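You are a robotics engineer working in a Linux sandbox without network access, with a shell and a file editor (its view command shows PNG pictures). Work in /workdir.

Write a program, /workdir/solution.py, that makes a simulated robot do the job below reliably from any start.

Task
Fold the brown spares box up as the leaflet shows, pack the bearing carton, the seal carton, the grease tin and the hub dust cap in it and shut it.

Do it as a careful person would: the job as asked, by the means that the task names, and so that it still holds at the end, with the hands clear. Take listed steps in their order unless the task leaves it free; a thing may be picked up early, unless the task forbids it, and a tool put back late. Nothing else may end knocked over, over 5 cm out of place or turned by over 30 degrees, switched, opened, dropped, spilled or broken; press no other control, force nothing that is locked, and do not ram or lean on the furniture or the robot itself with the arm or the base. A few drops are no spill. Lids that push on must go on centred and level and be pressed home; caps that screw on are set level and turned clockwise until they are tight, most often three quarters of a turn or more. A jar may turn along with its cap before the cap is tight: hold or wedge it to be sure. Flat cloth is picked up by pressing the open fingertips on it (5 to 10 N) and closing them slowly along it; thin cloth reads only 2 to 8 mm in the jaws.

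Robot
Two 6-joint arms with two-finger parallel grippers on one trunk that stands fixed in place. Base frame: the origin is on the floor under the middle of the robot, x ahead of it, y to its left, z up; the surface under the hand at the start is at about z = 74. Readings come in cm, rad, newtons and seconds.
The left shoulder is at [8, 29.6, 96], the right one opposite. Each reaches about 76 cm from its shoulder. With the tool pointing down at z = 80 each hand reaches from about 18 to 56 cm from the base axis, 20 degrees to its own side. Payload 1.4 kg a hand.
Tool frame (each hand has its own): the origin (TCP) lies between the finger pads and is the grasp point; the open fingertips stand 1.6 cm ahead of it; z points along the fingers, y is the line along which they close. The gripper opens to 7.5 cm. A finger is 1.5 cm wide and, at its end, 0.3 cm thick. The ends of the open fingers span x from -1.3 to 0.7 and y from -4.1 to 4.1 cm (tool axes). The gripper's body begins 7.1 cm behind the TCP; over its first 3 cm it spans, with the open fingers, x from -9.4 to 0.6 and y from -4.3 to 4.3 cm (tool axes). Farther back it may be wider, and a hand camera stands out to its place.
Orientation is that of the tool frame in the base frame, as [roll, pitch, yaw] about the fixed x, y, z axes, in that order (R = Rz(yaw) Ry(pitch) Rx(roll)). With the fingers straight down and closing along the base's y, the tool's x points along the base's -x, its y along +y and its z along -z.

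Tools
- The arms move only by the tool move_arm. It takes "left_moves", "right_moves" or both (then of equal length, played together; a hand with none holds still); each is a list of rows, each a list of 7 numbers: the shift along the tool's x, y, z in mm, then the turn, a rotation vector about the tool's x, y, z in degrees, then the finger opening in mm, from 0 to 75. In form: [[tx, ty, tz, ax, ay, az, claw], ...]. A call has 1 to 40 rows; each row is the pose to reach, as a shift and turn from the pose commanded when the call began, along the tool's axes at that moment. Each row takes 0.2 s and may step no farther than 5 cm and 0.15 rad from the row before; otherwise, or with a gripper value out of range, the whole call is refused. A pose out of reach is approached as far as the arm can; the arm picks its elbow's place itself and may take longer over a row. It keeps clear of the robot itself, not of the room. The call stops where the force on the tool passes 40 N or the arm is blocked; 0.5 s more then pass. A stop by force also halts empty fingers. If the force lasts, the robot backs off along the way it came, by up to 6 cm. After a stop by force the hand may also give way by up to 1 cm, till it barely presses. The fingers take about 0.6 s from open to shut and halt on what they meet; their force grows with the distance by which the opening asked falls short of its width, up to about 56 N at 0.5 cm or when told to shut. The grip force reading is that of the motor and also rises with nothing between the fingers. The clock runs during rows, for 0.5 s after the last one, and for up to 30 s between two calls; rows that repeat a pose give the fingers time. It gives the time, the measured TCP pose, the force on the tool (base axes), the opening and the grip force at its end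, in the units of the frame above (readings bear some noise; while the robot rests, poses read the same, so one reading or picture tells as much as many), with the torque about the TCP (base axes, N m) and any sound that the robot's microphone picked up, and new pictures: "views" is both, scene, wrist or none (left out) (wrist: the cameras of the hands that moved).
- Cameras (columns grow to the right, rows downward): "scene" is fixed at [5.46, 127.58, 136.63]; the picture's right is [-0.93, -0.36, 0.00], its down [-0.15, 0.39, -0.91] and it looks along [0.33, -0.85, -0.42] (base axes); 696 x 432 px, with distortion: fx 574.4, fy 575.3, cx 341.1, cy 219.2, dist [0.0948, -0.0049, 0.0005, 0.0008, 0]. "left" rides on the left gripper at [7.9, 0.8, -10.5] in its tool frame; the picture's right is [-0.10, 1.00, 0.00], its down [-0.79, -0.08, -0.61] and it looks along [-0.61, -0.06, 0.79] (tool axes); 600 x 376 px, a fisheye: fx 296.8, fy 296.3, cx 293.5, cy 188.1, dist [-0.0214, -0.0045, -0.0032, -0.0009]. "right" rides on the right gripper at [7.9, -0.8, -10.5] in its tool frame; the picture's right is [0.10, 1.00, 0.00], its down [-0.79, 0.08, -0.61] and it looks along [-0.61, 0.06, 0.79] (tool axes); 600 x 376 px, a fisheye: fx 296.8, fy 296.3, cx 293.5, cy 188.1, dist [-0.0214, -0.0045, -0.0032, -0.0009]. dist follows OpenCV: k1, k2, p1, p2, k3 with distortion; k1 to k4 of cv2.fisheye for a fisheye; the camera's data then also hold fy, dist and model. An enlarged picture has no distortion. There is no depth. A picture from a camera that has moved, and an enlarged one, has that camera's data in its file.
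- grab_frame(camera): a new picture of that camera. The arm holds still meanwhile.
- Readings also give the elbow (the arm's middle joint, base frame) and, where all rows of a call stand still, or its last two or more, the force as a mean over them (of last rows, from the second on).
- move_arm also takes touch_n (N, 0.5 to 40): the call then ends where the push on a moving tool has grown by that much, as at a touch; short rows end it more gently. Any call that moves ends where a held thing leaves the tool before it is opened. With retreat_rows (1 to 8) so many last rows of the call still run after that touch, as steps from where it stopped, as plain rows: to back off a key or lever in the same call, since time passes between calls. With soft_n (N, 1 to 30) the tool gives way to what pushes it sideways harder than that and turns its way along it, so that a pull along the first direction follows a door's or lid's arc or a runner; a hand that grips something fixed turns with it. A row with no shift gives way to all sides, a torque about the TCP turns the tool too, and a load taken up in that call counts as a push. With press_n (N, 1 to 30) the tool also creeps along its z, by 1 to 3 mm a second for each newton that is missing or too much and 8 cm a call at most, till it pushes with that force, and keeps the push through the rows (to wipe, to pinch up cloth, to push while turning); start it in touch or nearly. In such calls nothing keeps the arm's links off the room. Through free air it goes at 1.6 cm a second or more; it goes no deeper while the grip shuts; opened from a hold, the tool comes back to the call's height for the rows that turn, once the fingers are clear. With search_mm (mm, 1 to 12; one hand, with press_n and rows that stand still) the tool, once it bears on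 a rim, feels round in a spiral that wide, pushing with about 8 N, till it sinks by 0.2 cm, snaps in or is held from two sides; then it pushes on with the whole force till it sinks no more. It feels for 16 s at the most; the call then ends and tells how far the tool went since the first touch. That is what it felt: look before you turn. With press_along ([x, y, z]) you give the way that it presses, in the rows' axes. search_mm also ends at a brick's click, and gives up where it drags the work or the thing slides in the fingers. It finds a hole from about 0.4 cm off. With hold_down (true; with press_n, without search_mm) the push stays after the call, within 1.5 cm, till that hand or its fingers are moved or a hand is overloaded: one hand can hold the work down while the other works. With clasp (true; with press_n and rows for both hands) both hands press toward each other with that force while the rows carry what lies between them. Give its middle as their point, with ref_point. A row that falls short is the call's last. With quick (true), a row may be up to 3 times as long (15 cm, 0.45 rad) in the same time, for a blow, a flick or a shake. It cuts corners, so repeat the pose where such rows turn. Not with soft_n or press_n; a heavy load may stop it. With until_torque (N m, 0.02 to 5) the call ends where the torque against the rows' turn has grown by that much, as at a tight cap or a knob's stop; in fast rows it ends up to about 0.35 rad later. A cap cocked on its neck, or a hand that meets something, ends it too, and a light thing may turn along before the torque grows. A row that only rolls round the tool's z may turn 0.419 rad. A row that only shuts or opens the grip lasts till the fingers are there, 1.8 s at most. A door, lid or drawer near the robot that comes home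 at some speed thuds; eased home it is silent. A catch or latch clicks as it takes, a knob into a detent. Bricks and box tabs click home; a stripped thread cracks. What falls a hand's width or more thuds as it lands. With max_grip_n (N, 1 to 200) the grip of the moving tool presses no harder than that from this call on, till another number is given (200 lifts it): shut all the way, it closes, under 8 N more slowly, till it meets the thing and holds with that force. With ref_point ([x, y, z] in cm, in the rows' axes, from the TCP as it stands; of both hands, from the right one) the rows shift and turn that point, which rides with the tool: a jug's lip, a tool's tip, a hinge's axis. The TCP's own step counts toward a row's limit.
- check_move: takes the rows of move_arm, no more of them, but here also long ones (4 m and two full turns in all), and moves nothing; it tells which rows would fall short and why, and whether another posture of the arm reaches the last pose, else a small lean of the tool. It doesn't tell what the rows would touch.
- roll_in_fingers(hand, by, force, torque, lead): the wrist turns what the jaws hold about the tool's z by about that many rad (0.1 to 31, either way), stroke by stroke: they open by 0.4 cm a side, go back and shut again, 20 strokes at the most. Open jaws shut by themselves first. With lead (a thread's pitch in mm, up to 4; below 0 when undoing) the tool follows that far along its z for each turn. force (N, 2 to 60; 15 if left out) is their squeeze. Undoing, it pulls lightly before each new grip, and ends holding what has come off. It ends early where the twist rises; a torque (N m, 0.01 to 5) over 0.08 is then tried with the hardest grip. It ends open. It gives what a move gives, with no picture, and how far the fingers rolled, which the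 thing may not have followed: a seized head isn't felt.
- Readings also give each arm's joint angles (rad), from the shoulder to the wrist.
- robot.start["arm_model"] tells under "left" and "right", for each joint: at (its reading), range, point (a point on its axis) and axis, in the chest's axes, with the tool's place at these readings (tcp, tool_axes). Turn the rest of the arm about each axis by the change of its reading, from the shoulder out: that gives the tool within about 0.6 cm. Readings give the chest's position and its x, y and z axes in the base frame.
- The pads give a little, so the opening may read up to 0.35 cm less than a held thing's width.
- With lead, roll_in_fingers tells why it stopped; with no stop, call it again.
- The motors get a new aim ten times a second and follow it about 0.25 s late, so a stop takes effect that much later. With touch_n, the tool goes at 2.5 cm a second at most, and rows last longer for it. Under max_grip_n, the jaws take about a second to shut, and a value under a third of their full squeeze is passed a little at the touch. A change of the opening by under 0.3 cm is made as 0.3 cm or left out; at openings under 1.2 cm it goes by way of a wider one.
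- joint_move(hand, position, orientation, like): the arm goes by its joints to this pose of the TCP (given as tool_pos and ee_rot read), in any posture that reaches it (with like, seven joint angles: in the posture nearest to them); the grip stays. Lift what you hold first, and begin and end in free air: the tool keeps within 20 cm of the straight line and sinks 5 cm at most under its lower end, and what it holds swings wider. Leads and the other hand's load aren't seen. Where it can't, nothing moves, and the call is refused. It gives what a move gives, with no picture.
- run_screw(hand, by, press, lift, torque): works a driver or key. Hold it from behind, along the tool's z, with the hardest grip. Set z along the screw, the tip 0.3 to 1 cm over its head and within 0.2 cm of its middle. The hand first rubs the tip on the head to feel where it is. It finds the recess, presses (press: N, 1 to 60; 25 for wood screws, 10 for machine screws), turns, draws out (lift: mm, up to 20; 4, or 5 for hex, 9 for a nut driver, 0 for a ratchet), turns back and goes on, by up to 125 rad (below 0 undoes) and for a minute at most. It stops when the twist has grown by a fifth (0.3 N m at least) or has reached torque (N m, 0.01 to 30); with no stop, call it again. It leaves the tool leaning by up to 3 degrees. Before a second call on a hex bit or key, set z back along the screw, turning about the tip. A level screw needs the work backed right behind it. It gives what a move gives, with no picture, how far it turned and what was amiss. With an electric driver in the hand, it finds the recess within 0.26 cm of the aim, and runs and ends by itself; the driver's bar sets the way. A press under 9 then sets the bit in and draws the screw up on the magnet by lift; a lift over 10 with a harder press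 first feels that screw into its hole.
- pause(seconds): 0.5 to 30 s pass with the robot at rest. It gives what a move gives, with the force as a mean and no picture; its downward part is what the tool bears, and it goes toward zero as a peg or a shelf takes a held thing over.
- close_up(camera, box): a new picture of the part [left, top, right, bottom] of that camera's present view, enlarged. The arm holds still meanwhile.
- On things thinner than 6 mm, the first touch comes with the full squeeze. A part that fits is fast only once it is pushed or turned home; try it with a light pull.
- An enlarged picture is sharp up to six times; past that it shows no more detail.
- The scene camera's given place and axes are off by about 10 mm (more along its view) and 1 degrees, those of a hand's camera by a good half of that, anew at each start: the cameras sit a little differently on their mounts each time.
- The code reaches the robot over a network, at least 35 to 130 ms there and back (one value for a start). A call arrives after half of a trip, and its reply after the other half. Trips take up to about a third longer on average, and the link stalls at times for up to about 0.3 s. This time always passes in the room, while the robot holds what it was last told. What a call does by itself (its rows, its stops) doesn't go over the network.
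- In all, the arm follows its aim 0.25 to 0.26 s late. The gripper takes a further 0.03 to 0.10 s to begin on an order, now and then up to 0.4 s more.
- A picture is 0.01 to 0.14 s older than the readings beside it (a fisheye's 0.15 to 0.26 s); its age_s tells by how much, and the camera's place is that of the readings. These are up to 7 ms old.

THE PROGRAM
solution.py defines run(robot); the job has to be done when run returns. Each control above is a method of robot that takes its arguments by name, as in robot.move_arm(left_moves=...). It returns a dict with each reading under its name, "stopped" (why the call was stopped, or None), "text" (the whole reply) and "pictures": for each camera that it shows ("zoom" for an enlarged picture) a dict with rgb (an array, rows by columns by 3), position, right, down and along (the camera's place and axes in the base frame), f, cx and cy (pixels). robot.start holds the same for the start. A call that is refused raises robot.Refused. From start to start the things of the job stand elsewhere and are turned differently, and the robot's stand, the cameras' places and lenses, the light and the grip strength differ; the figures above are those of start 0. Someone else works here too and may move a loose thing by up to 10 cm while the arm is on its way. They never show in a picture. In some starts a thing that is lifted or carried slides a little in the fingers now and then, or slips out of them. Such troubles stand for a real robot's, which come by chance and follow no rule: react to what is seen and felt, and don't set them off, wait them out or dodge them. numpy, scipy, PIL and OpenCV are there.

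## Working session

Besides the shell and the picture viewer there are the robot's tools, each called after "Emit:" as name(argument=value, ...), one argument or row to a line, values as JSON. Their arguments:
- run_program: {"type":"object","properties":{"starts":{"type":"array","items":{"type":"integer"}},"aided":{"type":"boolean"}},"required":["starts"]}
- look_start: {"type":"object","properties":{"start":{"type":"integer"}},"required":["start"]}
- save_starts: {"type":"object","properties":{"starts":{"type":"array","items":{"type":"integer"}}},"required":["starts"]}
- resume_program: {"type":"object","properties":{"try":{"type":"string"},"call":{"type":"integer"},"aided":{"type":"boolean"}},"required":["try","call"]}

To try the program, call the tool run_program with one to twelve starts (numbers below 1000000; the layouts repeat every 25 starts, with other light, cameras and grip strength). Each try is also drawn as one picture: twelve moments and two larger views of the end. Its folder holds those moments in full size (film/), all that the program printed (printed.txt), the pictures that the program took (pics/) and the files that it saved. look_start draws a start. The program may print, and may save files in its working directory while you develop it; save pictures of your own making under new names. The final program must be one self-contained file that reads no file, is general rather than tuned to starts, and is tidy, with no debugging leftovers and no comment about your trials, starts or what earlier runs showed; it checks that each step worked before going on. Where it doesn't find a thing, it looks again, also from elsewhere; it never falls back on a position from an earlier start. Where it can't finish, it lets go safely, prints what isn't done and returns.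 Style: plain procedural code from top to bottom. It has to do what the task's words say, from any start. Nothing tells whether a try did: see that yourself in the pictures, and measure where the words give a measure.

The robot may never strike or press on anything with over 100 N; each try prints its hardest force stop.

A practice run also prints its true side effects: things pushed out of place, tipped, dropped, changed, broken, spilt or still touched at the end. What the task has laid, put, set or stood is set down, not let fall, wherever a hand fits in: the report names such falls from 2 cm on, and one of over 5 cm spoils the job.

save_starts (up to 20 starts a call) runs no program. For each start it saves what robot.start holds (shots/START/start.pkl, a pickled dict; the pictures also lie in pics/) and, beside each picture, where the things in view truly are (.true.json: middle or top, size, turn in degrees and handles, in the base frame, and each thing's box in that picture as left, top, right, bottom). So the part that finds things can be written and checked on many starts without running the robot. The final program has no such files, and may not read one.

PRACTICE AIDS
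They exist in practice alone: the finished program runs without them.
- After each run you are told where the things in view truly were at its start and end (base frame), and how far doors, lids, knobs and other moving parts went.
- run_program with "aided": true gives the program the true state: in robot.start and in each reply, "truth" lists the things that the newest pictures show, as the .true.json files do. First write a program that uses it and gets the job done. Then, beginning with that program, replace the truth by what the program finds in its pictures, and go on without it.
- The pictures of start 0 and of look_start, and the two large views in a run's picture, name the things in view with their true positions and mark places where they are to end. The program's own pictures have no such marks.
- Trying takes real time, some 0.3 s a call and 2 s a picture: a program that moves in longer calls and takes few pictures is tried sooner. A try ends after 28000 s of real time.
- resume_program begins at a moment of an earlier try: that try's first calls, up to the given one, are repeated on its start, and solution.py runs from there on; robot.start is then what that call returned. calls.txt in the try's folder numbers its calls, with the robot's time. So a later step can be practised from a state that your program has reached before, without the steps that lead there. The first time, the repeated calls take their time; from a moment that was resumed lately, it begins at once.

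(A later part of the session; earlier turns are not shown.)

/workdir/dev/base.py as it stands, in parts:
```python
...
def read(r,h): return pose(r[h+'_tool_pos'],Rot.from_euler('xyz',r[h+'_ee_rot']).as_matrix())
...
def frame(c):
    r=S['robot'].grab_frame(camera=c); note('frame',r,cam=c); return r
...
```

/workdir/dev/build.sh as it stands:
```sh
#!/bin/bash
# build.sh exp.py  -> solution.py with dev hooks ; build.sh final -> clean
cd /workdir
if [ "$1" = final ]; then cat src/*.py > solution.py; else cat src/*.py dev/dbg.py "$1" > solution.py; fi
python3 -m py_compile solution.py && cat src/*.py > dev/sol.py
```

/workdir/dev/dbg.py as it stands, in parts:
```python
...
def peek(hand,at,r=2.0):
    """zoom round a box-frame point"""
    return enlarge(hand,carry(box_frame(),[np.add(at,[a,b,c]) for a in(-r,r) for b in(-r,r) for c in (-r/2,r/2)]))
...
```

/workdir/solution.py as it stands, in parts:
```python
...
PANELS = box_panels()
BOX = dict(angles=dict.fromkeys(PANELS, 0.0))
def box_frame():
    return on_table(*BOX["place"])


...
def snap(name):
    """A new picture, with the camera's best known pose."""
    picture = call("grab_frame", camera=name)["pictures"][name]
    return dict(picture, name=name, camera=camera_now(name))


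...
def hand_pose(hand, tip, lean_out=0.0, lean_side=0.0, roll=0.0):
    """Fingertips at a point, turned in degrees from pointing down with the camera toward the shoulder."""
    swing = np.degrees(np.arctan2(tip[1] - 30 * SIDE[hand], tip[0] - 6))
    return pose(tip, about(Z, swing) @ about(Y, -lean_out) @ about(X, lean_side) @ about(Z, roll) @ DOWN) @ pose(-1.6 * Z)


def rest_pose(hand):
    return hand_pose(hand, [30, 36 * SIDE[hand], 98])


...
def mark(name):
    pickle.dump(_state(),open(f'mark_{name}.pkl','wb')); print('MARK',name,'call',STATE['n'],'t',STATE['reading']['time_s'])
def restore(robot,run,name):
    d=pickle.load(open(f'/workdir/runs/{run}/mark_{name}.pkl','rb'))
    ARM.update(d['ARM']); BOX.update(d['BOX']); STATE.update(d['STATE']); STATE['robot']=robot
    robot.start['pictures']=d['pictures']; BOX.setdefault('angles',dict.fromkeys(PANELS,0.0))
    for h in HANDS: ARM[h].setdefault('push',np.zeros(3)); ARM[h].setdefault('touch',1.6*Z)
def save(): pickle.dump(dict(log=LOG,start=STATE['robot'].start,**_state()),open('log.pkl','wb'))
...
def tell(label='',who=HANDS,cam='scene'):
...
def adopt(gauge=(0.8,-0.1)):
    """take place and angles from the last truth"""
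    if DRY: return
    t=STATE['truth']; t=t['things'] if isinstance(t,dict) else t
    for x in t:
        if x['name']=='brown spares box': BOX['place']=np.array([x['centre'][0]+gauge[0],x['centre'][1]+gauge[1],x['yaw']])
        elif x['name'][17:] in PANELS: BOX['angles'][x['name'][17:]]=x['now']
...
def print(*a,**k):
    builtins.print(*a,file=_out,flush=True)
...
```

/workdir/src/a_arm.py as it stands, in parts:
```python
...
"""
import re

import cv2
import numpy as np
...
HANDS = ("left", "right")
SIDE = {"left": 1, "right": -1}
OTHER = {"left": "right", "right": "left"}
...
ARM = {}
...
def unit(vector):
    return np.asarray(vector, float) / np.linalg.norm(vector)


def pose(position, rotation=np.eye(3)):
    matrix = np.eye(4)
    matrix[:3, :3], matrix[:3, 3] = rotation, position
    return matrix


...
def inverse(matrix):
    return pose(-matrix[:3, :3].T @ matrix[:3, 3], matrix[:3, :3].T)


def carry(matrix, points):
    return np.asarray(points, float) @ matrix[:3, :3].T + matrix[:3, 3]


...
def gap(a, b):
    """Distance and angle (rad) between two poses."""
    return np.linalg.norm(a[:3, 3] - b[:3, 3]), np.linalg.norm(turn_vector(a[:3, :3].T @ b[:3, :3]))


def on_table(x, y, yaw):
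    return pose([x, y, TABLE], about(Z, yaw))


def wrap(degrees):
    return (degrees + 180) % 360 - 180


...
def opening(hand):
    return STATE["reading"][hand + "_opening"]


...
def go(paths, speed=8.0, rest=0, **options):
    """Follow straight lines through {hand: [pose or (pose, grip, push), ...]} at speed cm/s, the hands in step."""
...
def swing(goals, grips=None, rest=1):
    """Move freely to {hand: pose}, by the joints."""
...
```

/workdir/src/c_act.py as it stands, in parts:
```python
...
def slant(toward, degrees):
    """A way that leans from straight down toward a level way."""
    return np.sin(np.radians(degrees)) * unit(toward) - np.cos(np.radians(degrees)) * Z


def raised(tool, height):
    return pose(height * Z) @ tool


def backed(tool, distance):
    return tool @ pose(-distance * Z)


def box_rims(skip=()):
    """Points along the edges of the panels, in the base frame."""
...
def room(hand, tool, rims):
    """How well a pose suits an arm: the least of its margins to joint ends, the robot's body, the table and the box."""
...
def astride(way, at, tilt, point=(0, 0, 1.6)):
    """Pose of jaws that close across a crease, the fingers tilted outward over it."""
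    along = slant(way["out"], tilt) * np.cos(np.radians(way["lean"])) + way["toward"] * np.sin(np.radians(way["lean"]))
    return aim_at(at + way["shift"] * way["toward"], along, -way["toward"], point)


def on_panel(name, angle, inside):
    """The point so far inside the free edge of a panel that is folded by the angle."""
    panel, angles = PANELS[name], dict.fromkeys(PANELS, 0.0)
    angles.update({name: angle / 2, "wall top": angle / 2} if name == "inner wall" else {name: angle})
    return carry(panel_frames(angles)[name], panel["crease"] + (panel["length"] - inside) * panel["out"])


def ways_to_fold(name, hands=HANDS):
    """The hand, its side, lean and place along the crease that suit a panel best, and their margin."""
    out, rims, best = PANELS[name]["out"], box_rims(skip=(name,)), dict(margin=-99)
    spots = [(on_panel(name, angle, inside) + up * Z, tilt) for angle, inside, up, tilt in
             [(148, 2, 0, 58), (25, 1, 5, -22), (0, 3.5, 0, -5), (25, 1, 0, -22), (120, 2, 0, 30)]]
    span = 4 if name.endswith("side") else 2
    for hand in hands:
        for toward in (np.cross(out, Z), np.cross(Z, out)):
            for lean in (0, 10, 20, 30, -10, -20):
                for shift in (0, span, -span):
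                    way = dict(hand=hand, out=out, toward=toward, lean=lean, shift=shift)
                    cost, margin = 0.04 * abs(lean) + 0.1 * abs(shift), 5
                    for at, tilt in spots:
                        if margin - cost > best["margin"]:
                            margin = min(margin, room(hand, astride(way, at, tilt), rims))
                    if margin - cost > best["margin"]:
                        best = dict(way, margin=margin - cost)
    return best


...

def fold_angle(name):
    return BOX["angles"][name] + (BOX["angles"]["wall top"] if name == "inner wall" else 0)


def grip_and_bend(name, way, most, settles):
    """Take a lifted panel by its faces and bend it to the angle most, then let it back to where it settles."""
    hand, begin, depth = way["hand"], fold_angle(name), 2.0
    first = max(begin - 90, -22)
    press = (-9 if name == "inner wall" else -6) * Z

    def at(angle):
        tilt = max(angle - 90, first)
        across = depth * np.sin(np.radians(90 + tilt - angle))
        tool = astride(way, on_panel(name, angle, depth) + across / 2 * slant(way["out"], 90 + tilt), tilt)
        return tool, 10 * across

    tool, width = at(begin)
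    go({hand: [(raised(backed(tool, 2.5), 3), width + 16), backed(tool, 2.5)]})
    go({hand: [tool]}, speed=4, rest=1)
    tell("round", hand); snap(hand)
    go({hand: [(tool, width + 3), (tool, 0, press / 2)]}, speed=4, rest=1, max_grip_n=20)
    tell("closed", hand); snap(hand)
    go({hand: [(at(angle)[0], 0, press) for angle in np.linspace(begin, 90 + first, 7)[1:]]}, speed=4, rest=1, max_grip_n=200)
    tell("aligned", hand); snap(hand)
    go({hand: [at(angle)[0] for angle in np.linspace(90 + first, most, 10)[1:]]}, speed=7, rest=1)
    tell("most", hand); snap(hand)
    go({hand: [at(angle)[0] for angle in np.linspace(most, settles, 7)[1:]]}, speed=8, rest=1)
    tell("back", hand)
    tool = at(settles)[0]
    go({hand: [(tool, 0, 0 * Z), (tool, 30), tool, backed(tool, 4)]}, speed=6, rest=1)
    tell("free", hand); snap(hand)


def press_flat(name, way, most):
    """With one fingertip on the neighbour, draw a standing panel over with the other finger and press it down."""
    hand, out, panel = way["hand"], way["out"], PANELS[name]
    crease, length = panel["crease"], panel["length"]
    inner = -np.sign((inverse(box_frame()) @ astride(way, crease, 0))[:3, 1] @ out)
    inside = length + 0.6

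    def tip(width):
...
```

```bash
cd /workdir; python3 - <<'EOF'
s=open('src/c_act.py').read()
a=s.index("def ways_to_fold")
s=s[:a]+'''def fold_angle(name):
    return BOX["angles"][name] + (BOX["angles"]["wall top"] if name == "inner wall" else 0)


def best_way(name, spots, places):
    """The hand, its side, lean and place along the crease that leave the most room at the spots (point, tilt)."""
    out, home, best = PANELS[name]["out"], box_frame(), dict(margin=-99)
    shifts = [on_table(*place) @ inverse(home) for place in places]
    rims = [carry(shift, box_rims(skip=(name,))) for shift in shifts]
    span = 4 if name.endswith("side") else 2
    for hand, toward, lean, shift in product(HANDS, (np.cross(out, Z), np.cross(Z, out)), (0, 10, 20, 30, -10, -20), (0, span, -span)):
        way = dict(hand=hand, out=out, toward=toward, lean=lean, shift=shift)
        cost, margin = 0.04 * abs(lean) + 0.1 * abs(shift), 5
        for (at, tilt), i in product(spots, range(len(places))):
            if margin - cost > best["margin"]:
                margin = min(margin, room(hand, shifts[i] @ astride(way, at, tilt), rims[i]))
        if margin - cost > best["margin"]:
            best = dict(way, margin=margin - cost)
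    return best


def way_to_fold(name, place):
    crease, out, length = (PANELS[name][key] for key in ("crease", "out", "length"))
    spots = [(on_panel(name, 20, 1) + 5 * Z, -22), (on_panel(name, 20, 1), -22), (on_panel(name, 0, 3.5), -5)]
    if name == "inner wall":
        return best_way(name, spots + [(on_panel(name, 140, 2), 50)], [place])
    return best_way(name, spots + [(on_panel(name, 46, length / 2), 46), (crease - (length - 1) * out + 1.3 * Z, 42),
                                   (crease - 2 * out + 7 * Z, 0)], [place])


def inner_tip(way, width):
    """The middle of the rounded end of the finger on the neighbour's side, in the tool frame."""
    side = -np.sign((inverse(box_frame()) @ astride(way, 0 * Z, 0))[:3, 1] @ way["out"])
    return np.array([0.5 * np.sign(way["lean"]), side * (width / 2 + 0.16), 1.44])


def clear_for(hand, tool, grip):
    """Send the other hand to its rest and bring this one to a pose."""
    if gap(ARM[OTHER[hand]]["aim"], rest_pose(OTHER[hand]))[0] > 2:
        swing({OTHER[hand]: rest_pose(OTHER[hand])}, rest=0)
    swing({hand: tool}, {hand: grip})


def pinch_up(name, way):
    """Press one fingertip on the neighbour, close the other on the panel's edge and tilt the hand, which lifts the edge."""
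    hand, out, edge = way["hand"], way["out"], on_panel(name, 0, 0)

    def at(height, tilt, width, inside):
        return astride(way, edge - (inside + 0.16) * out + (height + 0.01) * Z, tilt, inner_tip(way, width))

    clear_for(hand, at(8, -5, 7.5, 7.0), 75)
    ARM[hand]["touch"] = inner_tip(way, 5)
    go({hand: [at(1.5, -5, 7.5, 7.0)]})
    go({hand: [at(0.6, -4.5, 7.5, 7.0), (at(0.5, -4, 7.5, 7.0), 75, -22 * Z)]}, speed=3, rest=1)
    ARM[hand]["touch"] = inner_tip(way, 7)
    go({hand: [(at(0.3 + max(0, -tilt - 2.5) * 0.12, tilt, width, width - 0.2), 10 * width - 3)
               for tilt, width in ((-4, 7.2), (-3, 7.0), (-2, 6.8), (-1, 6.7))]}, speed=4, rest=2, max_grip_n=16)
    for tilt in (4, 12, 20, 33, 46):
        width = opening(hand)
        ARM[hand]["touch"] = inner_tip(way, width)
        go({hand: [(at(0.3, tilt, width, width - 0.06 + 0.008 * tilt), 0)]}, speed=4)
        if tilt in (4, 20, 46): tell(f"t{tilt}", hand)  # dev
        if opening(hand) < PANELS[name]["length"] - 1.2:
            break
    inside = width + 0.3
    go({hand: [(at(0.3, tilt, width, inside), 10 * width, -8 * Z), (at(0.3, tilt, 7.5, inside), 75),
               (at(0.4, tilt, 7.5, inside), 75, 0 * Z), at(4, tilt, 7.5, inside + 1)]}, speed=6)
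    ARM[hand]["touch"] = 1.6 * Z


def grip_and_bend(name, way, most):
    """Take a lifted panel by its faces, bend it to the angle most and let it back to where it stays."""
    hand, begin, depth = way["hand"], fold_angle(name), 2.0
    first, stays, press = max(begin - 90, -22), 0.6 * most - 4, -6 * Z

    def at(angle):
        tilt = max(angle - 90, first)
        across = depth * np.sin(np.radians(90 + tilt - angle))
        return astride(way, on_panel(name, angle, depth) + across / 2 * slant(way["out"], 90 + tilt), tilt)

    tool, width = at(begin), 10 * depth * np.sin(np.radians(90 + first - begin))
    clear_for(hand, raised(backed(tool, 2.5), 3), width + 16)
    go({hand: [backed(tool, 2.5), tool]}, speed=5, rest=1)
    go({hand: [(tool, width + 3), (tool, 0, press / 2)]}, speed=4, rest=1, max_grip_n=20)
    tell("closed", hand)  # dev
    go({hand: [(at(angle), 0, press) for angle in np.linspace(begin, 90 + first, 7)[1:]]}, speed=4, max_grip_n=200)
    go({hand: [at(angle) for angle in np.linspace(90 + first, most, 10)[1:]]}, speed=7, rest=1)
    tell("most", hand)  # dev
    last = max(stays + 8, 90 + first)
    go({hand: [at(angle) for angle in np.linspace(most, last, 7)[1:]] +
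        [(at(last), 0, 0 * Z), (at(last), 35), at(last), backed(at(last), 4)]}, speed=8)


def press_flat(name, way, most):
    """With one fingertip on the neighbour, draw a standing panel over with the other finger and press it down."""
    hand, out = way["hand"], way["out"]
    crease, length = PANELS[name]["crease"], PANELS[name]["length"]
    inside = length + 0.6

    def at(height, tilt, width, inside=inside):
        return astride(way, crease - (inside + 0.16) * out + (height + 0.01) * Z, tilt, inner_tip(way, width))

    def jaws(angle):
        along, back = np.array([np.cos(np.radians(angle)), np.sin(np.radians(angle))]), np.array([inside + 0.16, -0.31])
        normal = along[::-1] * [1, -1]
        edge, touch = back + length * along + 0.15 * normal, back + (length - 1.4) * along + 0.31 * normal
        tilt = min(np.degrees(np.arctan2(touch[1], touch[0])), 0.9 * (angle - 80))
        closing = np.array([np.cos(np.radians(tilt)), np.sin(np.radians(tilt))])
        width = min(max(edge @ closing - 0.16, touch @ closing - 0.32), 7.5)
        return at(0.3, tilt, width), 10 * width

    start = min(inside, 6.6 - length * np.cos(np.radians(fold_angle(name))))
    clear_for(hand, at(length + 2.5, 0, 7.5, start), 75)
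    ARM[hand]["touch"] = inner_tip(way, 0.5)
    go({hand: [at(length - 2, 0, 7.5, start), at(0.3, 2, 7.5, start), (at(0.3, 2, 7.5, start), 75, -6 * Z),
               at(0.3, 2, 7.5), (at(0.3, 2, 7.5), 75, -18 * Z)] if False else
        [at(length - 2, 0, 7.5, start), at(1.5, 0, 7.5), at(0.3, 2, 7.5), (at(0.3, 2, 7.5), 75, -18 * Z)]}, speed=5)
    tell("down", hand)  # dev
    go({hand: [jaws(angle) for angle in np.linspace(90, most, 15)]}, speed=5, rest=2, max_grip_n=200)
    tell("flat", hand)  # dev
    go({hand: [jaws(angle) for angle in np.linspace(most, 95, 10)] + [(at(0.3, 2, 7.5), 75), (at(0.3, 2, 7.5), 75, 0 * Z),
               at(2, 0, 7.5, inside - 1.5), at(length + 2.5, 0, 7.5, inside - 1.5)]}, speed=7)
    ARM[hand]["touch"] = 1.6 * Z


def move_box(goal):
    """Take a standing panel and slide the box along the table to a place."""
    begin = BOX["place"].copy()
    change = np.r_[goal[:2] - begin[:2], wrap(goal[2] - begin[2])]
    places = [begin + share * change for share in np.linspace(0, 1, 9)]
    ways = []
    for name in ("right side", "left side", "inner wall"):
        if fold_angle(name) > 55 and BOX["angles"]["front wall"] < 10 or name != "inner wall" and fold_angle(name) > 55:
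            spot = (on_panel(name, fold_angle(name), 2), fold_angle(name) - 90)
            ways.append((best_way(name, [spot, (spot[0] + 5 * Z, spot[1])], places[::4]), spot))
    way, spot = max(ways, key=lambda entry: entry[0]["margin"])
    hand, tool = way["hand"], astride(way, *spot)
    print("move", way, spot)  # dev
    clear_for(hand, raised(backed(tool, 3.5), 2), 35)
    go({hand: [backed(tool, 3.5), tool, (tool, 0)]}, speed=6, rest=2, max_grip_n=200)
    path = [on_table(*place) @ inverse(box_frame()) @ tool for place in places]
    go({hand: [raised(tool, 0.15) for tool in path] + path[-1:]}, speed=9, rest=2)
    tell("moved", hand)  # dev
    go({hand: [(path[-1], 30), backed(path[-1], 5)]})
    BOX["place"] = places[-1]
'''
s=s.replace('''[at(length - 2, 0, 7.5, start), at(0.3, 2, 7.5, start), (at(0.3, 2, 7.5, start), 75, -6 * Z),
               at(0.3, 2, 7.5), (at(0.3, 2, 7.5), 75, -18 * Z)] if False else
        ''','')
open('src/c_act.py','w').write(s)
s=open('src/a_arm.py').read()
s=s.replace("import re\n","import re\nfrom itertools import product\n",1)
open('src/a_arm.py','w').write(s)
EOF
sed -i 's|if \[ "$1" = final \]; then cat src/\*.py > solution.py;|if [ "$1" = final ]; then cat src/*.py \| grep -v "# dev$" > solution.py;|' dev/build.sh
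cat > dev/e2.py <<'EOF'
def look(label,hand,name,guess):
    BOX['angles'][name]=guess
    for at,lo in (([0,0,18],10),):
        p=carry(box_frame(),at); p[:2]-=8*unit(p[:2]-[6,30*SIDE[hand]])
        clear_for(hand,hand_pose(hand,p,lo),75)
        snap(hand)
    tell(label,''); adopt()
def run(robot):
    restore(robot,'029_start8','b')
    try:
        BOX['place']=np.array([45.4,5.3,176]); BOX['angles']['inner wall']=73
        move_box(np.array([44,-3,145]))
        look('moved','left','inner wall',73); mark('a')
        for name in ('left side','right side'):
            way=way_to_fold(name,BOX['place']); hand=way['hand']; print(name,way)
            pinch_up(name,way); look('pinched',hand,name,20)
            grip_and_bend(name,way,112); look('bent',hand,name,63)
            press_flat(name,way,160); look('pressed',hand,name,90)
            mark(name[0])
    finally: save()
EOF
dev/dry dev/e2.py
```

```text
move {'hand': 'left', 'out': array([-0., -1., -0.]), 'toward': array([-1.,  0.,  0.]), 'lean': 20, 'shift': 0, 'margin': 4.2} (array([  0.        , -15.94296417,   3.50422272]), -17.599999999999994)
left side {'hand': 'right', 'out': array([-1.,  0.,  0.]), 'toward': array([ 0., -1.,  0.]), 'lean': 30, 'shift': 0, 'margin': 3.8}
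right side {'hand': 'right', 'out': array([1., 0., 0.]), 'toward': array([ 0., -1.,  0.]), 'lean': 20, 'shift': 4, 'margin': 3.8}
dry end t 261
```

```bash
cd /workdir; python3 - <<'EOF'
s=open('src/c_act.py').read()
s=s.replace('''    angles.update({name: angle / 2, "wall top": angle / 2} if name == "inner wall" else {name: angle})
''','''    angles[name] = angle
''')
open('src/c_act.py','w').write(s)
EOF
dev/dry dev/e2.py
```

```text
move {'hand': 'left', 'out': array([-0., -1., -0.]), 'toward': array([-1.,  0.,  0.]), 'lean': 20, 'shift': 0, 'margin': 4.2} (array([  0.        , -16.07037036,   3.11442298]), -17.599999999999994)
left side {'hand': 'right', 'out': array([-1.,  0.,  0.]), 'toward': array([ 0., -1.,  0.]), 'lean': 30, 'shift': 0, 'margin': 3.8}
right side {'hand': 'right', 'out': array([1., 0., 0.]), 'toward': array([ 0., -1.,  0.]), 'lean': 20, 'shift': 4, 'margin': 3.8}
dry end t 261
```

Emit:
resume_program(
  try="029_start8",
  call=81,
  aided=true,
)

```text
start 8: the program ran to its end; ended at 283 s after 76 calls; force stops 0; side effects: none; picture: runs/031_start8/film.png
truly, at the start (base frame, cm): brown spares box middle [44.7, 5.0, 74.1], turned 176.0 degrees; bearing carton middle [57.9, 33.8, 75.0], turned -130.0 degrees; brown spares box inside top [44.7, 4.8, 74.3], turned 176.0 degrees; seal carton middle [35.3, 32.0, 74.9], turned -110.0 degrees; grease tin middle [41.4, -41.4, 75.1], turned 3.0 degrees; hub dust cap middle [50.4, -45.9, 75.1], turned -155.0 degrees; brown spares box right back ear middle [32.5, -5.9, 74.1], turned to 0.0 degrees (shut 90.0, open 0.0); brown spares box right lid wing middle [32.7, -17.7, 74.1], turned to 0.0 degrees (shut 90.0, open 0.0); brown spares box back wall middle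 [43.8, -6.8, 74.1], turned to -0.0 degrees (shut 90.0, open 0.0); brown spares box lid middle [43.0, -18.1, 74.1], turned to 0.0 degrees (shut 90.0, open 0.0); brown spares box right side middle [33.4, 5.8, 74.1], turned to 0.0 degrees (shut 90.0, open 0.0); brown spares box lid flap middle [42.2, -28.9, 74.1], turned to 0.0 degrees (shut 90.0, open 0.0); brown spares box left lid wing middle [53.2, -19.2, 74.1], turned to 0.0 degrees (shut 90.0, open 0.0); brown spares box left back ear middle [55.1, -7.6, 74.1], turned to 0.0 degrees (shut 90.0, open 0.0); brown spares box right front ear middle [34.3, 17.5, 74.1], turned to -0.0 degrees (shut 90.0, open 0.0); brown spares box left side middle [56.0, 4.1, 74.1], turned to 0.0 degrees (shut 90.0, open 0.0)
truly, at the end (base frame, cm): brown spares box middle [41.6, -3.8, 74.1], turned 145.0 degrees; bearing carton middle [57.9, 33.8, 75.0], turned -130.0 degrees; brown spares box inside top [41.5, -3.9, 74.3], turned 145.0 degrees; seal carton middle [35.3, 32.0, 74.9], turned -110.0 degrees; grease tin middle [41.4, -41.4, 75.1], turned 3.0 degrees; hub dust cap middle [50.4, -45.9, 75.1], turned -155.0 degrees; brown spares box back wall middle [34.8, -13.4, 74.2], turned to 0.0 degrees (shut 90.0, open 0.0); brown spares box right back ear middle [25.6, -6.9, 74.2], turned to 0.7 degrees (shut 90.0, open 0.0); brown spares box right side middle [32.3, 2.8, 74.2], turned to 0.0 degrees (shut 90.0, open 0.0); brown spares box left back ear middle [44.0, -19.9, 74.2], turned to 0.9 degrees (shut 90.0, open 0.0); brown spares box lid middle [28.2, -22.7, 74.2], turned to -0.0 degrees (shut 90.0, open 0.0); brown spares box left side middle [50.8, -10.3, 74.2], turned to 0.1 degrees (shut 90.0, open 0.0); brown spares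 box right lid wing middle [19.6, -17.0, 74.2], turned to 0.1 degrees (shut 90.0, open 0.0); brown spares box front wall middle [48.4, 5.9, 74.2], turned to 0.0 degrees (shut 90.0, open 0.0); brown spares box left lid wing middle [36.5, -28.9, 74.2], turned to 0.0 degrees (shut 90.0, open 0.0); brown spares box right front ear middle [39.1, 12.4, 74.2], turned to 0.4 degrees (shut 90.0, open 0.0)
truly, parts that move: brown spares box right back ear turns from 90 (shut) to 0 (open) degrees: 0 at the start, 0 to 0.9 on the way, 0.7 at the end; brown spares box right lid wing turns from 90 (shut) to 0 (open) degrees: 0 at the start, 0 to 0.1 on the way, 0.1 at the end; brown spares box back wall turns from 90 (shut) to 0 (open) degrees: -0 at the start, -0.2 to 0.2 on the way, 0 at the end; brown spares box lid turns from 90 (shut) to 0 (open) degrees: 0 at the start, -0.1 to 0.1 on the way, -0 at the end; brown spares box right side turns from 90 (shut) to 0 (open) degrees: 0 at the start, 0 to 15.4 on the way, 0 at the end; brown spares box lid flap turns from 90 (shut) to 0 (open) degrees: 0 at the start, 0 to 0 on the way, -0 at the end; brown spares box left lid wing turns from 90 (shut) to 0 (open) degrees: 0 at the start, 0 to 0 on the way, 0 at the end; brown spares box left back ear turns from 90 (shut) to 0 (open) degrees: 0 at the start, 0 to 1.2 on the way, 0.9 at the end
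```

```bash
cd /workdir; dev/o; dev/z 3 440 0 999 left,right
```

```text
/workdir/runs/031_start8
move {'hand': 'left', 'out': array([-0., -1., -0.]), 'toward': array([-1.,  0.,  0.]), 'lean': 20, 'shift': 0, 'margin': 4.2} (array([  0.        , -16.07037036,   3.11442298]), -17.599999999999994)
[85] moved: box 43.5,-3.3,145 tilt 1 inn=72 | l tip(-7.78 -5.08 3.23) rot(0 1 0) F(0 1 -1) o0.22 g50
[89] moved: box 43.5,-3.3,145 inn=72 |
MARK a call 89 t 156.1
left side {'hand': 'right', 'out': array([-1.,  0.,  0.]), 'toward': array([ 0., -1.,  0.]), 'lean': 30, 'shift': -4, 'margin': 3.4}
[96] t4: box 43.6,-3.4,145 L=10 inn=72 | r tip(-8.01 4.43 0.24) rot(1 3 -0) F(1 0 -20) o5.13 g11
[99] t20: box 43.7,-3.5,145 | r tip(-7.92 4.72 -0.28) rot(1 -1 1) F(0 1 -18) o2.87 g0
[103] pinched: box 43.5,-3.4,145 |
[107] closed: box 43.5,-3.4,146 inn=72 | r tip(-14.18 4.12 0.80) rot(-0 2 -2) F(2 -3 -9) o0.0 g7
[110] most: box 40.9,-2.3,145 | r tip(-5.72 6.88 0.50) rot(6 -4 -0) F(-0 -0 2) o0.0 g7
[114] bent: box 40.9,-2.3,145 inn=72 |
[117] down: box 40.9,-2.3,145 | r tip(-5.90 4.72 0.31) rot(1 -1 -0) F(-0 -3 -25) o7.46 g0
[119] flat: box 41.0,-2.4,145 | r tip(-3.08 4.55 0.61) rot(1 -0 0) F(-1 -1 -20) o2.41 g0
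[123] pressed: box 41.0,-2.4,145 |
MARK l call 123 t 221.4
right side {'hand': 'right', 'out': array([1., 0., 0.]), 'toward': array([ 0., -1.,  0.]), 'lean': 20, 'shift': 4, 'margin': np.float64(3.2489101590027047)}
[129] t4: box 40.9,-2.2,145 R=7 inn=72 | r tip(7.47 -3.58 0.22) rot(1 1 0) F(0 -0 -24) o6.48 g12
[132] t20: box 40.9,-2.2,145 inn=72 | r tip(7.32 -3.65 0.03) rot(1 1 0) F(0 0 -20) o4.67 g0
[137] pinched: box 40.7,-2.0,146 |
[141] closed: box 41.0,-2.3,145 inn=72 | r tip(13.69 -4.37 0.43) rot(-0 -1 1) F(-3 -2 -9) o0.0 g2
[144] most: box 41.7,-3.9,145 inn=72 | r tip(6.70 -2.35 1.05) rot(4 2 -1) F(0 0 1) o0.0 g2
[148] bent: box 41.6,-3.8,145 inn=72 |
[151] down: box 41.6,-3.8,145 inn=72 | r tip(6.12 -3.60 0.37) rot(1 1 0) F(0 -1 -19) o7.46 g0
[153] flat: box 41.6,-3.8,145 inn=72 | r tip(3.12 -3.54 0.82) rot(1 1 -0) F(1 -1 -18) o2.36 g0
[157] pressed: box 41.6,-3.8,145 |
MARK r call 157 t 282.9
7 (828, 1320, 3)
```

View /tmp/a.png

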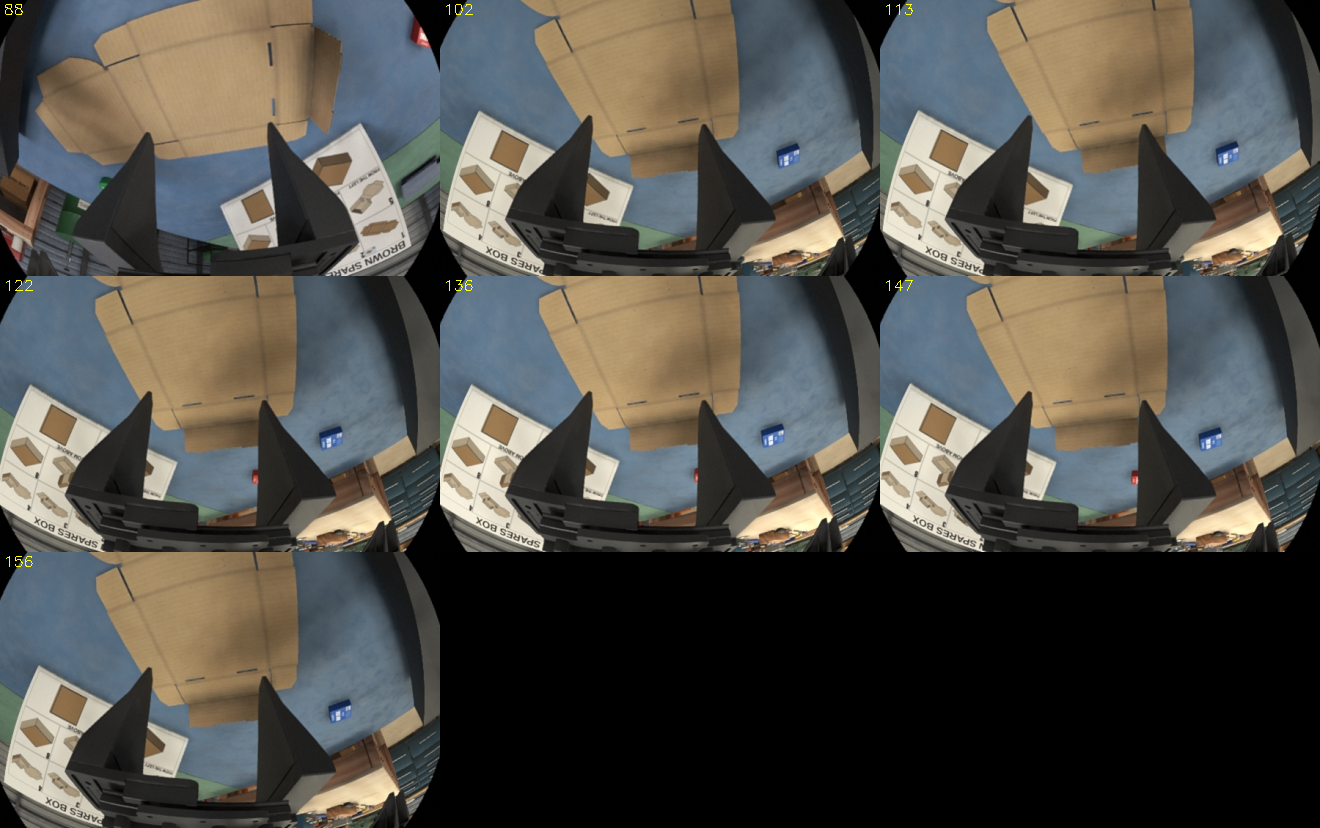

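```bash
cd /workdir; cat > dev/e2.py <<'EOF'
def pinch(name,way,grips,press=22):
    hand, out, edge = way["hand"], way["out"], on_panel(name, 0, 0)
    def at(height, tilt, width, inside):
        return astride(way, edge - (inside + 0.16) * out + (height + 0.01) * Z, tilt, inner_tip(way, width))
    def see(l,t=0):
        tell(l,hand); peek(hand,on_panel(name,max(t,0)*1.2,0)+way['shift']*way['toward'],1.0)
    clear_for(hand, at(8, -5, 7.5, 7.0), 75)
    ARM[hand]["touch"] = inner_tip(way, 3)
    go({hand: [at(1.5, -5, 7.5, 7.1)]})
    go({hand: [at(0.6, -4.5, 7.5, 7.1), (at(0.4, -3.5, 7.5, 7.1), 75, -press * Z)]}, speed=3, rest=1); see('down')
    go({hand: [(at(0.4, -3.5, 7.1, 7.1), 0)]}, speed=30, rest=5, max_grip_n=grips[0]); see('shut')
    for tilt,g in zip((0,4,8,12,16,22),grips[1:]):
        width = opening(hand)
        ARM[hand]["touch"] = inner_tip(way, width)
        go({hand: [(at(0.3, tilt, width, width - 0.06 + 0.008 * tilt), 0)]}, speed=4,max_grip_n=g)
        see(f"t{tilt}",tilt)
        if opening(hand) < PANELS[name]["length"] - 1.2: break
    inside = width + 0.3
    go({hand: [(at(0.3, tilt, width, inside), 10 * width, -8 * Z), (at(0.3, tilt, 7.5, inside), 75),
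               (at(0.4, tilt, 7.5, inside), 75, 0 * Z), at(8, 0, 7.5, inside + 1)]}, speed=6)
def run(robot):
    restore(robot,'031_start8','a')
    try:
        pinch('left side',dict(hand='right',out=-X,toward=-Y,lean=30,shift=-4),(10,10,13,16,19,22,22))
        tell('',''); adopt()
        pinch('right side',dict(hand='right',out=X,toward=-Y,lean=0,shift=-4),(10,10,13,16,19,22,22))
    finally: save()
EOF
sed -i 's/^    tell("closed", hand)  # dev/&/' src/c_act.py; dev/dry dev/e2.py
```

```text
dry end t 187
```

Emit:
resume_program(
  try="031_start8",
  call=89,
  aided=true,
)

```text
start 8: the program ran to its end; ended at 200 s after 53 calls; force stops 0; side effects: none; picture: runs/032_start8/film.png
truly, at the start (base frame, cm): brown spares box middle [44.7, 5.0, 74.1], turned 176.0 degrees; bearing carton middle [57.9, 33.8, 75.0], turned -130.0 degrees; brown spares box inside top [44.7, 4.8, 74.3], turned 176.0 degrees; seal carton middle [35.3, 32.0, 74.9], turned -110.0 degrees; grease tin middle [41.4, -41.4, 75.1], turned 3.0 degrees; hub dust cap middle [50.4, -45.9, 75.1], turned -155.0 degrees; brown spares box right back ear middle [32.5, -5.9, 74.1], turned to 0.0 degrees (shut 90.0, open 0.0); brown spares box right lid wing middle [32.7, -17.7, 74.1], turned to 0.0 degrees (shut 90.0, open 0.0); brown spares box back wall middle [43.8, -6.8, 74.1], turned to -0.0 degrees (shut 90.0, open 0.0); brown spares box lid middle [43.0, -18.1, 74.1], turned to 0.0 degrees (shut 90.0, open 0.0); brown spares box right side middle [33.4, 5.8, 74.1], turned to 0.0 degrees (shut 90.0, open 0.0); brown spares box lid flap middle [42.2, -28.9, 74.1], turned to 0.0 degrees (shut 90.0, open 0.0); brown spares box left lid wing middle [53.2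, -19.2, 74.1], turned to 0.0 degrees (shut 90.0, open 0.0); brown spares box left back ear middle [55.1, -7.6, 74.1], turned to 0.0 degrees (shut 90.0, open 0.0); brown spares box right front ear middle [34.3, 17.5, 74.1], turned to -0.0 degrees (shut 90.0, open 0.0); brown spares box left side middle [56.0, 4.1, 74.1], turned to 0.0 degrees (shut 90.0, open 0.0)
truly, at the end (base frame, cm): brown spares box middle [43.9, -3.5, 74.1], turned 146.0 degrees; bearing carton middle [57.9, 33.8, 75.0], turned -130.0 degrees; brown spares box inside top [43.8, -3.6, 74.3], turned 146.0 degrees; seal carton middle [35.3, 32.0, 74.9], turned -110.0 degrees; grease tin middle [41.4, -41.4, 75.1], turned 3.0 degrees; hub dust cap middle [50.4, -45.9, 75.1], turned -155.0 degrees; brown spares box right side middle [34.6, 2.9, 74.3], turned to 3.6 degrees (shut 90.0, open 0.0); brown spares box right back ear middle [28.0, -6.8, 74.4], turned to 0.8 degrees (shut 90.0, open 0.0); brown spares box back wall middle [37.3, -13.3, 74.2], turned to 0.1 degrees (shut 90.0, open 0.0); brown spares box right front ear middle [41.2, 12.6, 74.3], turned to 0.2 degrees (shut 90.0, open 0.0); brown spares box right lid wing middle [22.2, -17.1, 74.2], turned to 0.1 degrees (shut 90.0, open 0.0); brown spares box front wall middle [50.6, 6.3, 74.2], turned to 0.2 degrees (shut 90.0, open 0.0); brown spares box lid middle [30.9, -22.6, 74.2], turned to -0.1 degrees (shut 90.0, open 0.0); brown spares box wall top middle [52.3, 8.7, 74.2], turned to 0.3 degrees (shut 90.0, open 0.0); brown spares box inner wall middle [52.9, 9.6, 76.7], turned to 72.0 degrees (shut 90.0, open 0.0); brown spares box left side middle [53.3, -9.9, 74.2], turned to 0.2 degrees (shut 90.0, open 0.0)
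truly, parts that move: brown spares box right back ear turns from 90 (shut) to 0 (open) degrees: 0 at the start, 0 to 0.9 on the way, 0.8 at the end; brown spares box right lid wing turns from 90 (shut) to 0 (open) degrees: 0 at the start, 0 to 0.1 on the way, 0.1 at the end; brown spares box back wall turns from 90 (shut) to 0 (open) degrees: -0 at the start, -0.2 to 0.2 on the way, 0.1 at the end; brown spares box lid turns from 90 (shut) to 0 (open) degrees: 0 at the start, -0.2 to 0.1 on the way, -0.1 at the end; brown spares box right side turns from 90 (shut) to 0 (open) degrees: 0 at the start, 0 to 17.5 on the way, 3.6 at the end; brown spares box lid flap turns from 90 (shut) to 0 (open) degrees: 0 at the start, 0 to 0 on the way, -0 at the end; brown spares box left lid wing turns from 90 (shut) to 0 (open) degrees: 0 at the start, 0 to 0 on the way, 0 at the end; brown spares box left back ear turns from 90 (shut) to 0 (open) degrees: 0 at the start, 0 to 0.3 on the way, 0.3 at the end
```

```bash
cd /workdir; dev/o; dev/z 4 330 0 999 zoom
```

```text
/workdir/runs/032_start8
[94] down: box 43.5,-3.3,145 inn=72 | r tip(-8.83 4.28 0.33) rot(1 2 0) F(0 -0 -20) o7.46 g0
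[97] shut: box 43.6,-3.4,145 inn=72 | r tip(-8.93 4.35 0.32) rot(1 2 0) F(0 -1 -21) o7.29 g6
[100] t0: box 43.6,-3.4,145 L=4 inn=72 | r tip(-6.86 4.31 0.36) rot(0 1 -0) F(0 -1 -22) o7.07 g10
[103] t4: box 43.6,-3.4,145 L=8 inn=72 | r tip(-6.89 4.41 0.31) rot(0 0 -0) F(-0 -1 -24) o7.06 g9
[106] t8: box 43.6,-3.4,145 L=14 inn=72 | r tip(-6.89 4.55 0.20) rot(0 0 -0) F(-0 -0 -22) o6.72 g9
[109] t12: box 43.7,-3.5,145 | r tip(-6.35 4.52 -0.01) rot(1 -0 1) F(-0 1 -19) o4.27 g0
[112] t16: box 44.1,-3.8,145 | r tip(-6.08 4.79 -0.67) rot(3 -5 3) F(-3 -1 -26) o0.71 g0
[115] : box 44.2,-3.8,145 inn=72 |
[119] down: box 44.2,-3.8,145 inn=72 | r tip(9.28 4.05 0.22) rot(-0 -2 0) F(-1 -0 -22) o7.46 g0
[122] shut: box 44.0,-3.6,146 inn=72 | r tip(9.23 4.03 0.22) rot(0 -2 0) F(-1 -0 -23) o6.9 g11
[125] t0: box 44.0,-3.6,146 R=2 inn=72 | r tip(7.29 4.05 0.26) rot(0 1 0) F(-0 1 -25) o6.9 g10
[128] t4: box 44.0,-3.6,146 R=7 inn=72 | r tip(7.23 4.06 0.27) rot(1 1 0) F(0 1 -24) o6.89 g10
[131] t8: box 44.0,-3.6,146 R=12 inn=72 | r tip(7.14 4.03 0.30) rot(0 1 0) F(0 1 -23) o6.83 g12
[134] t12: box 44.0,-3.6,146 R=18 inn=72 | r tip(7.12 4.02 0.30) rot(1 1 0) F(0 0 -23) o6.78 g15
[137] t16: box 44.1,-3.7,145 R=4 inn=72 | r tip(7.33 3.96 0.17) rot(0 -0 0) F(0 0 -21) o5.68 g0
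[140] t22: box 44.0,-3.6,146 R=4 | r tip(6.52 3.93 -0.17) rot(-0 3 0) F(1 -0 -19) o2.47 g0
15 (992, 992, 3)
```

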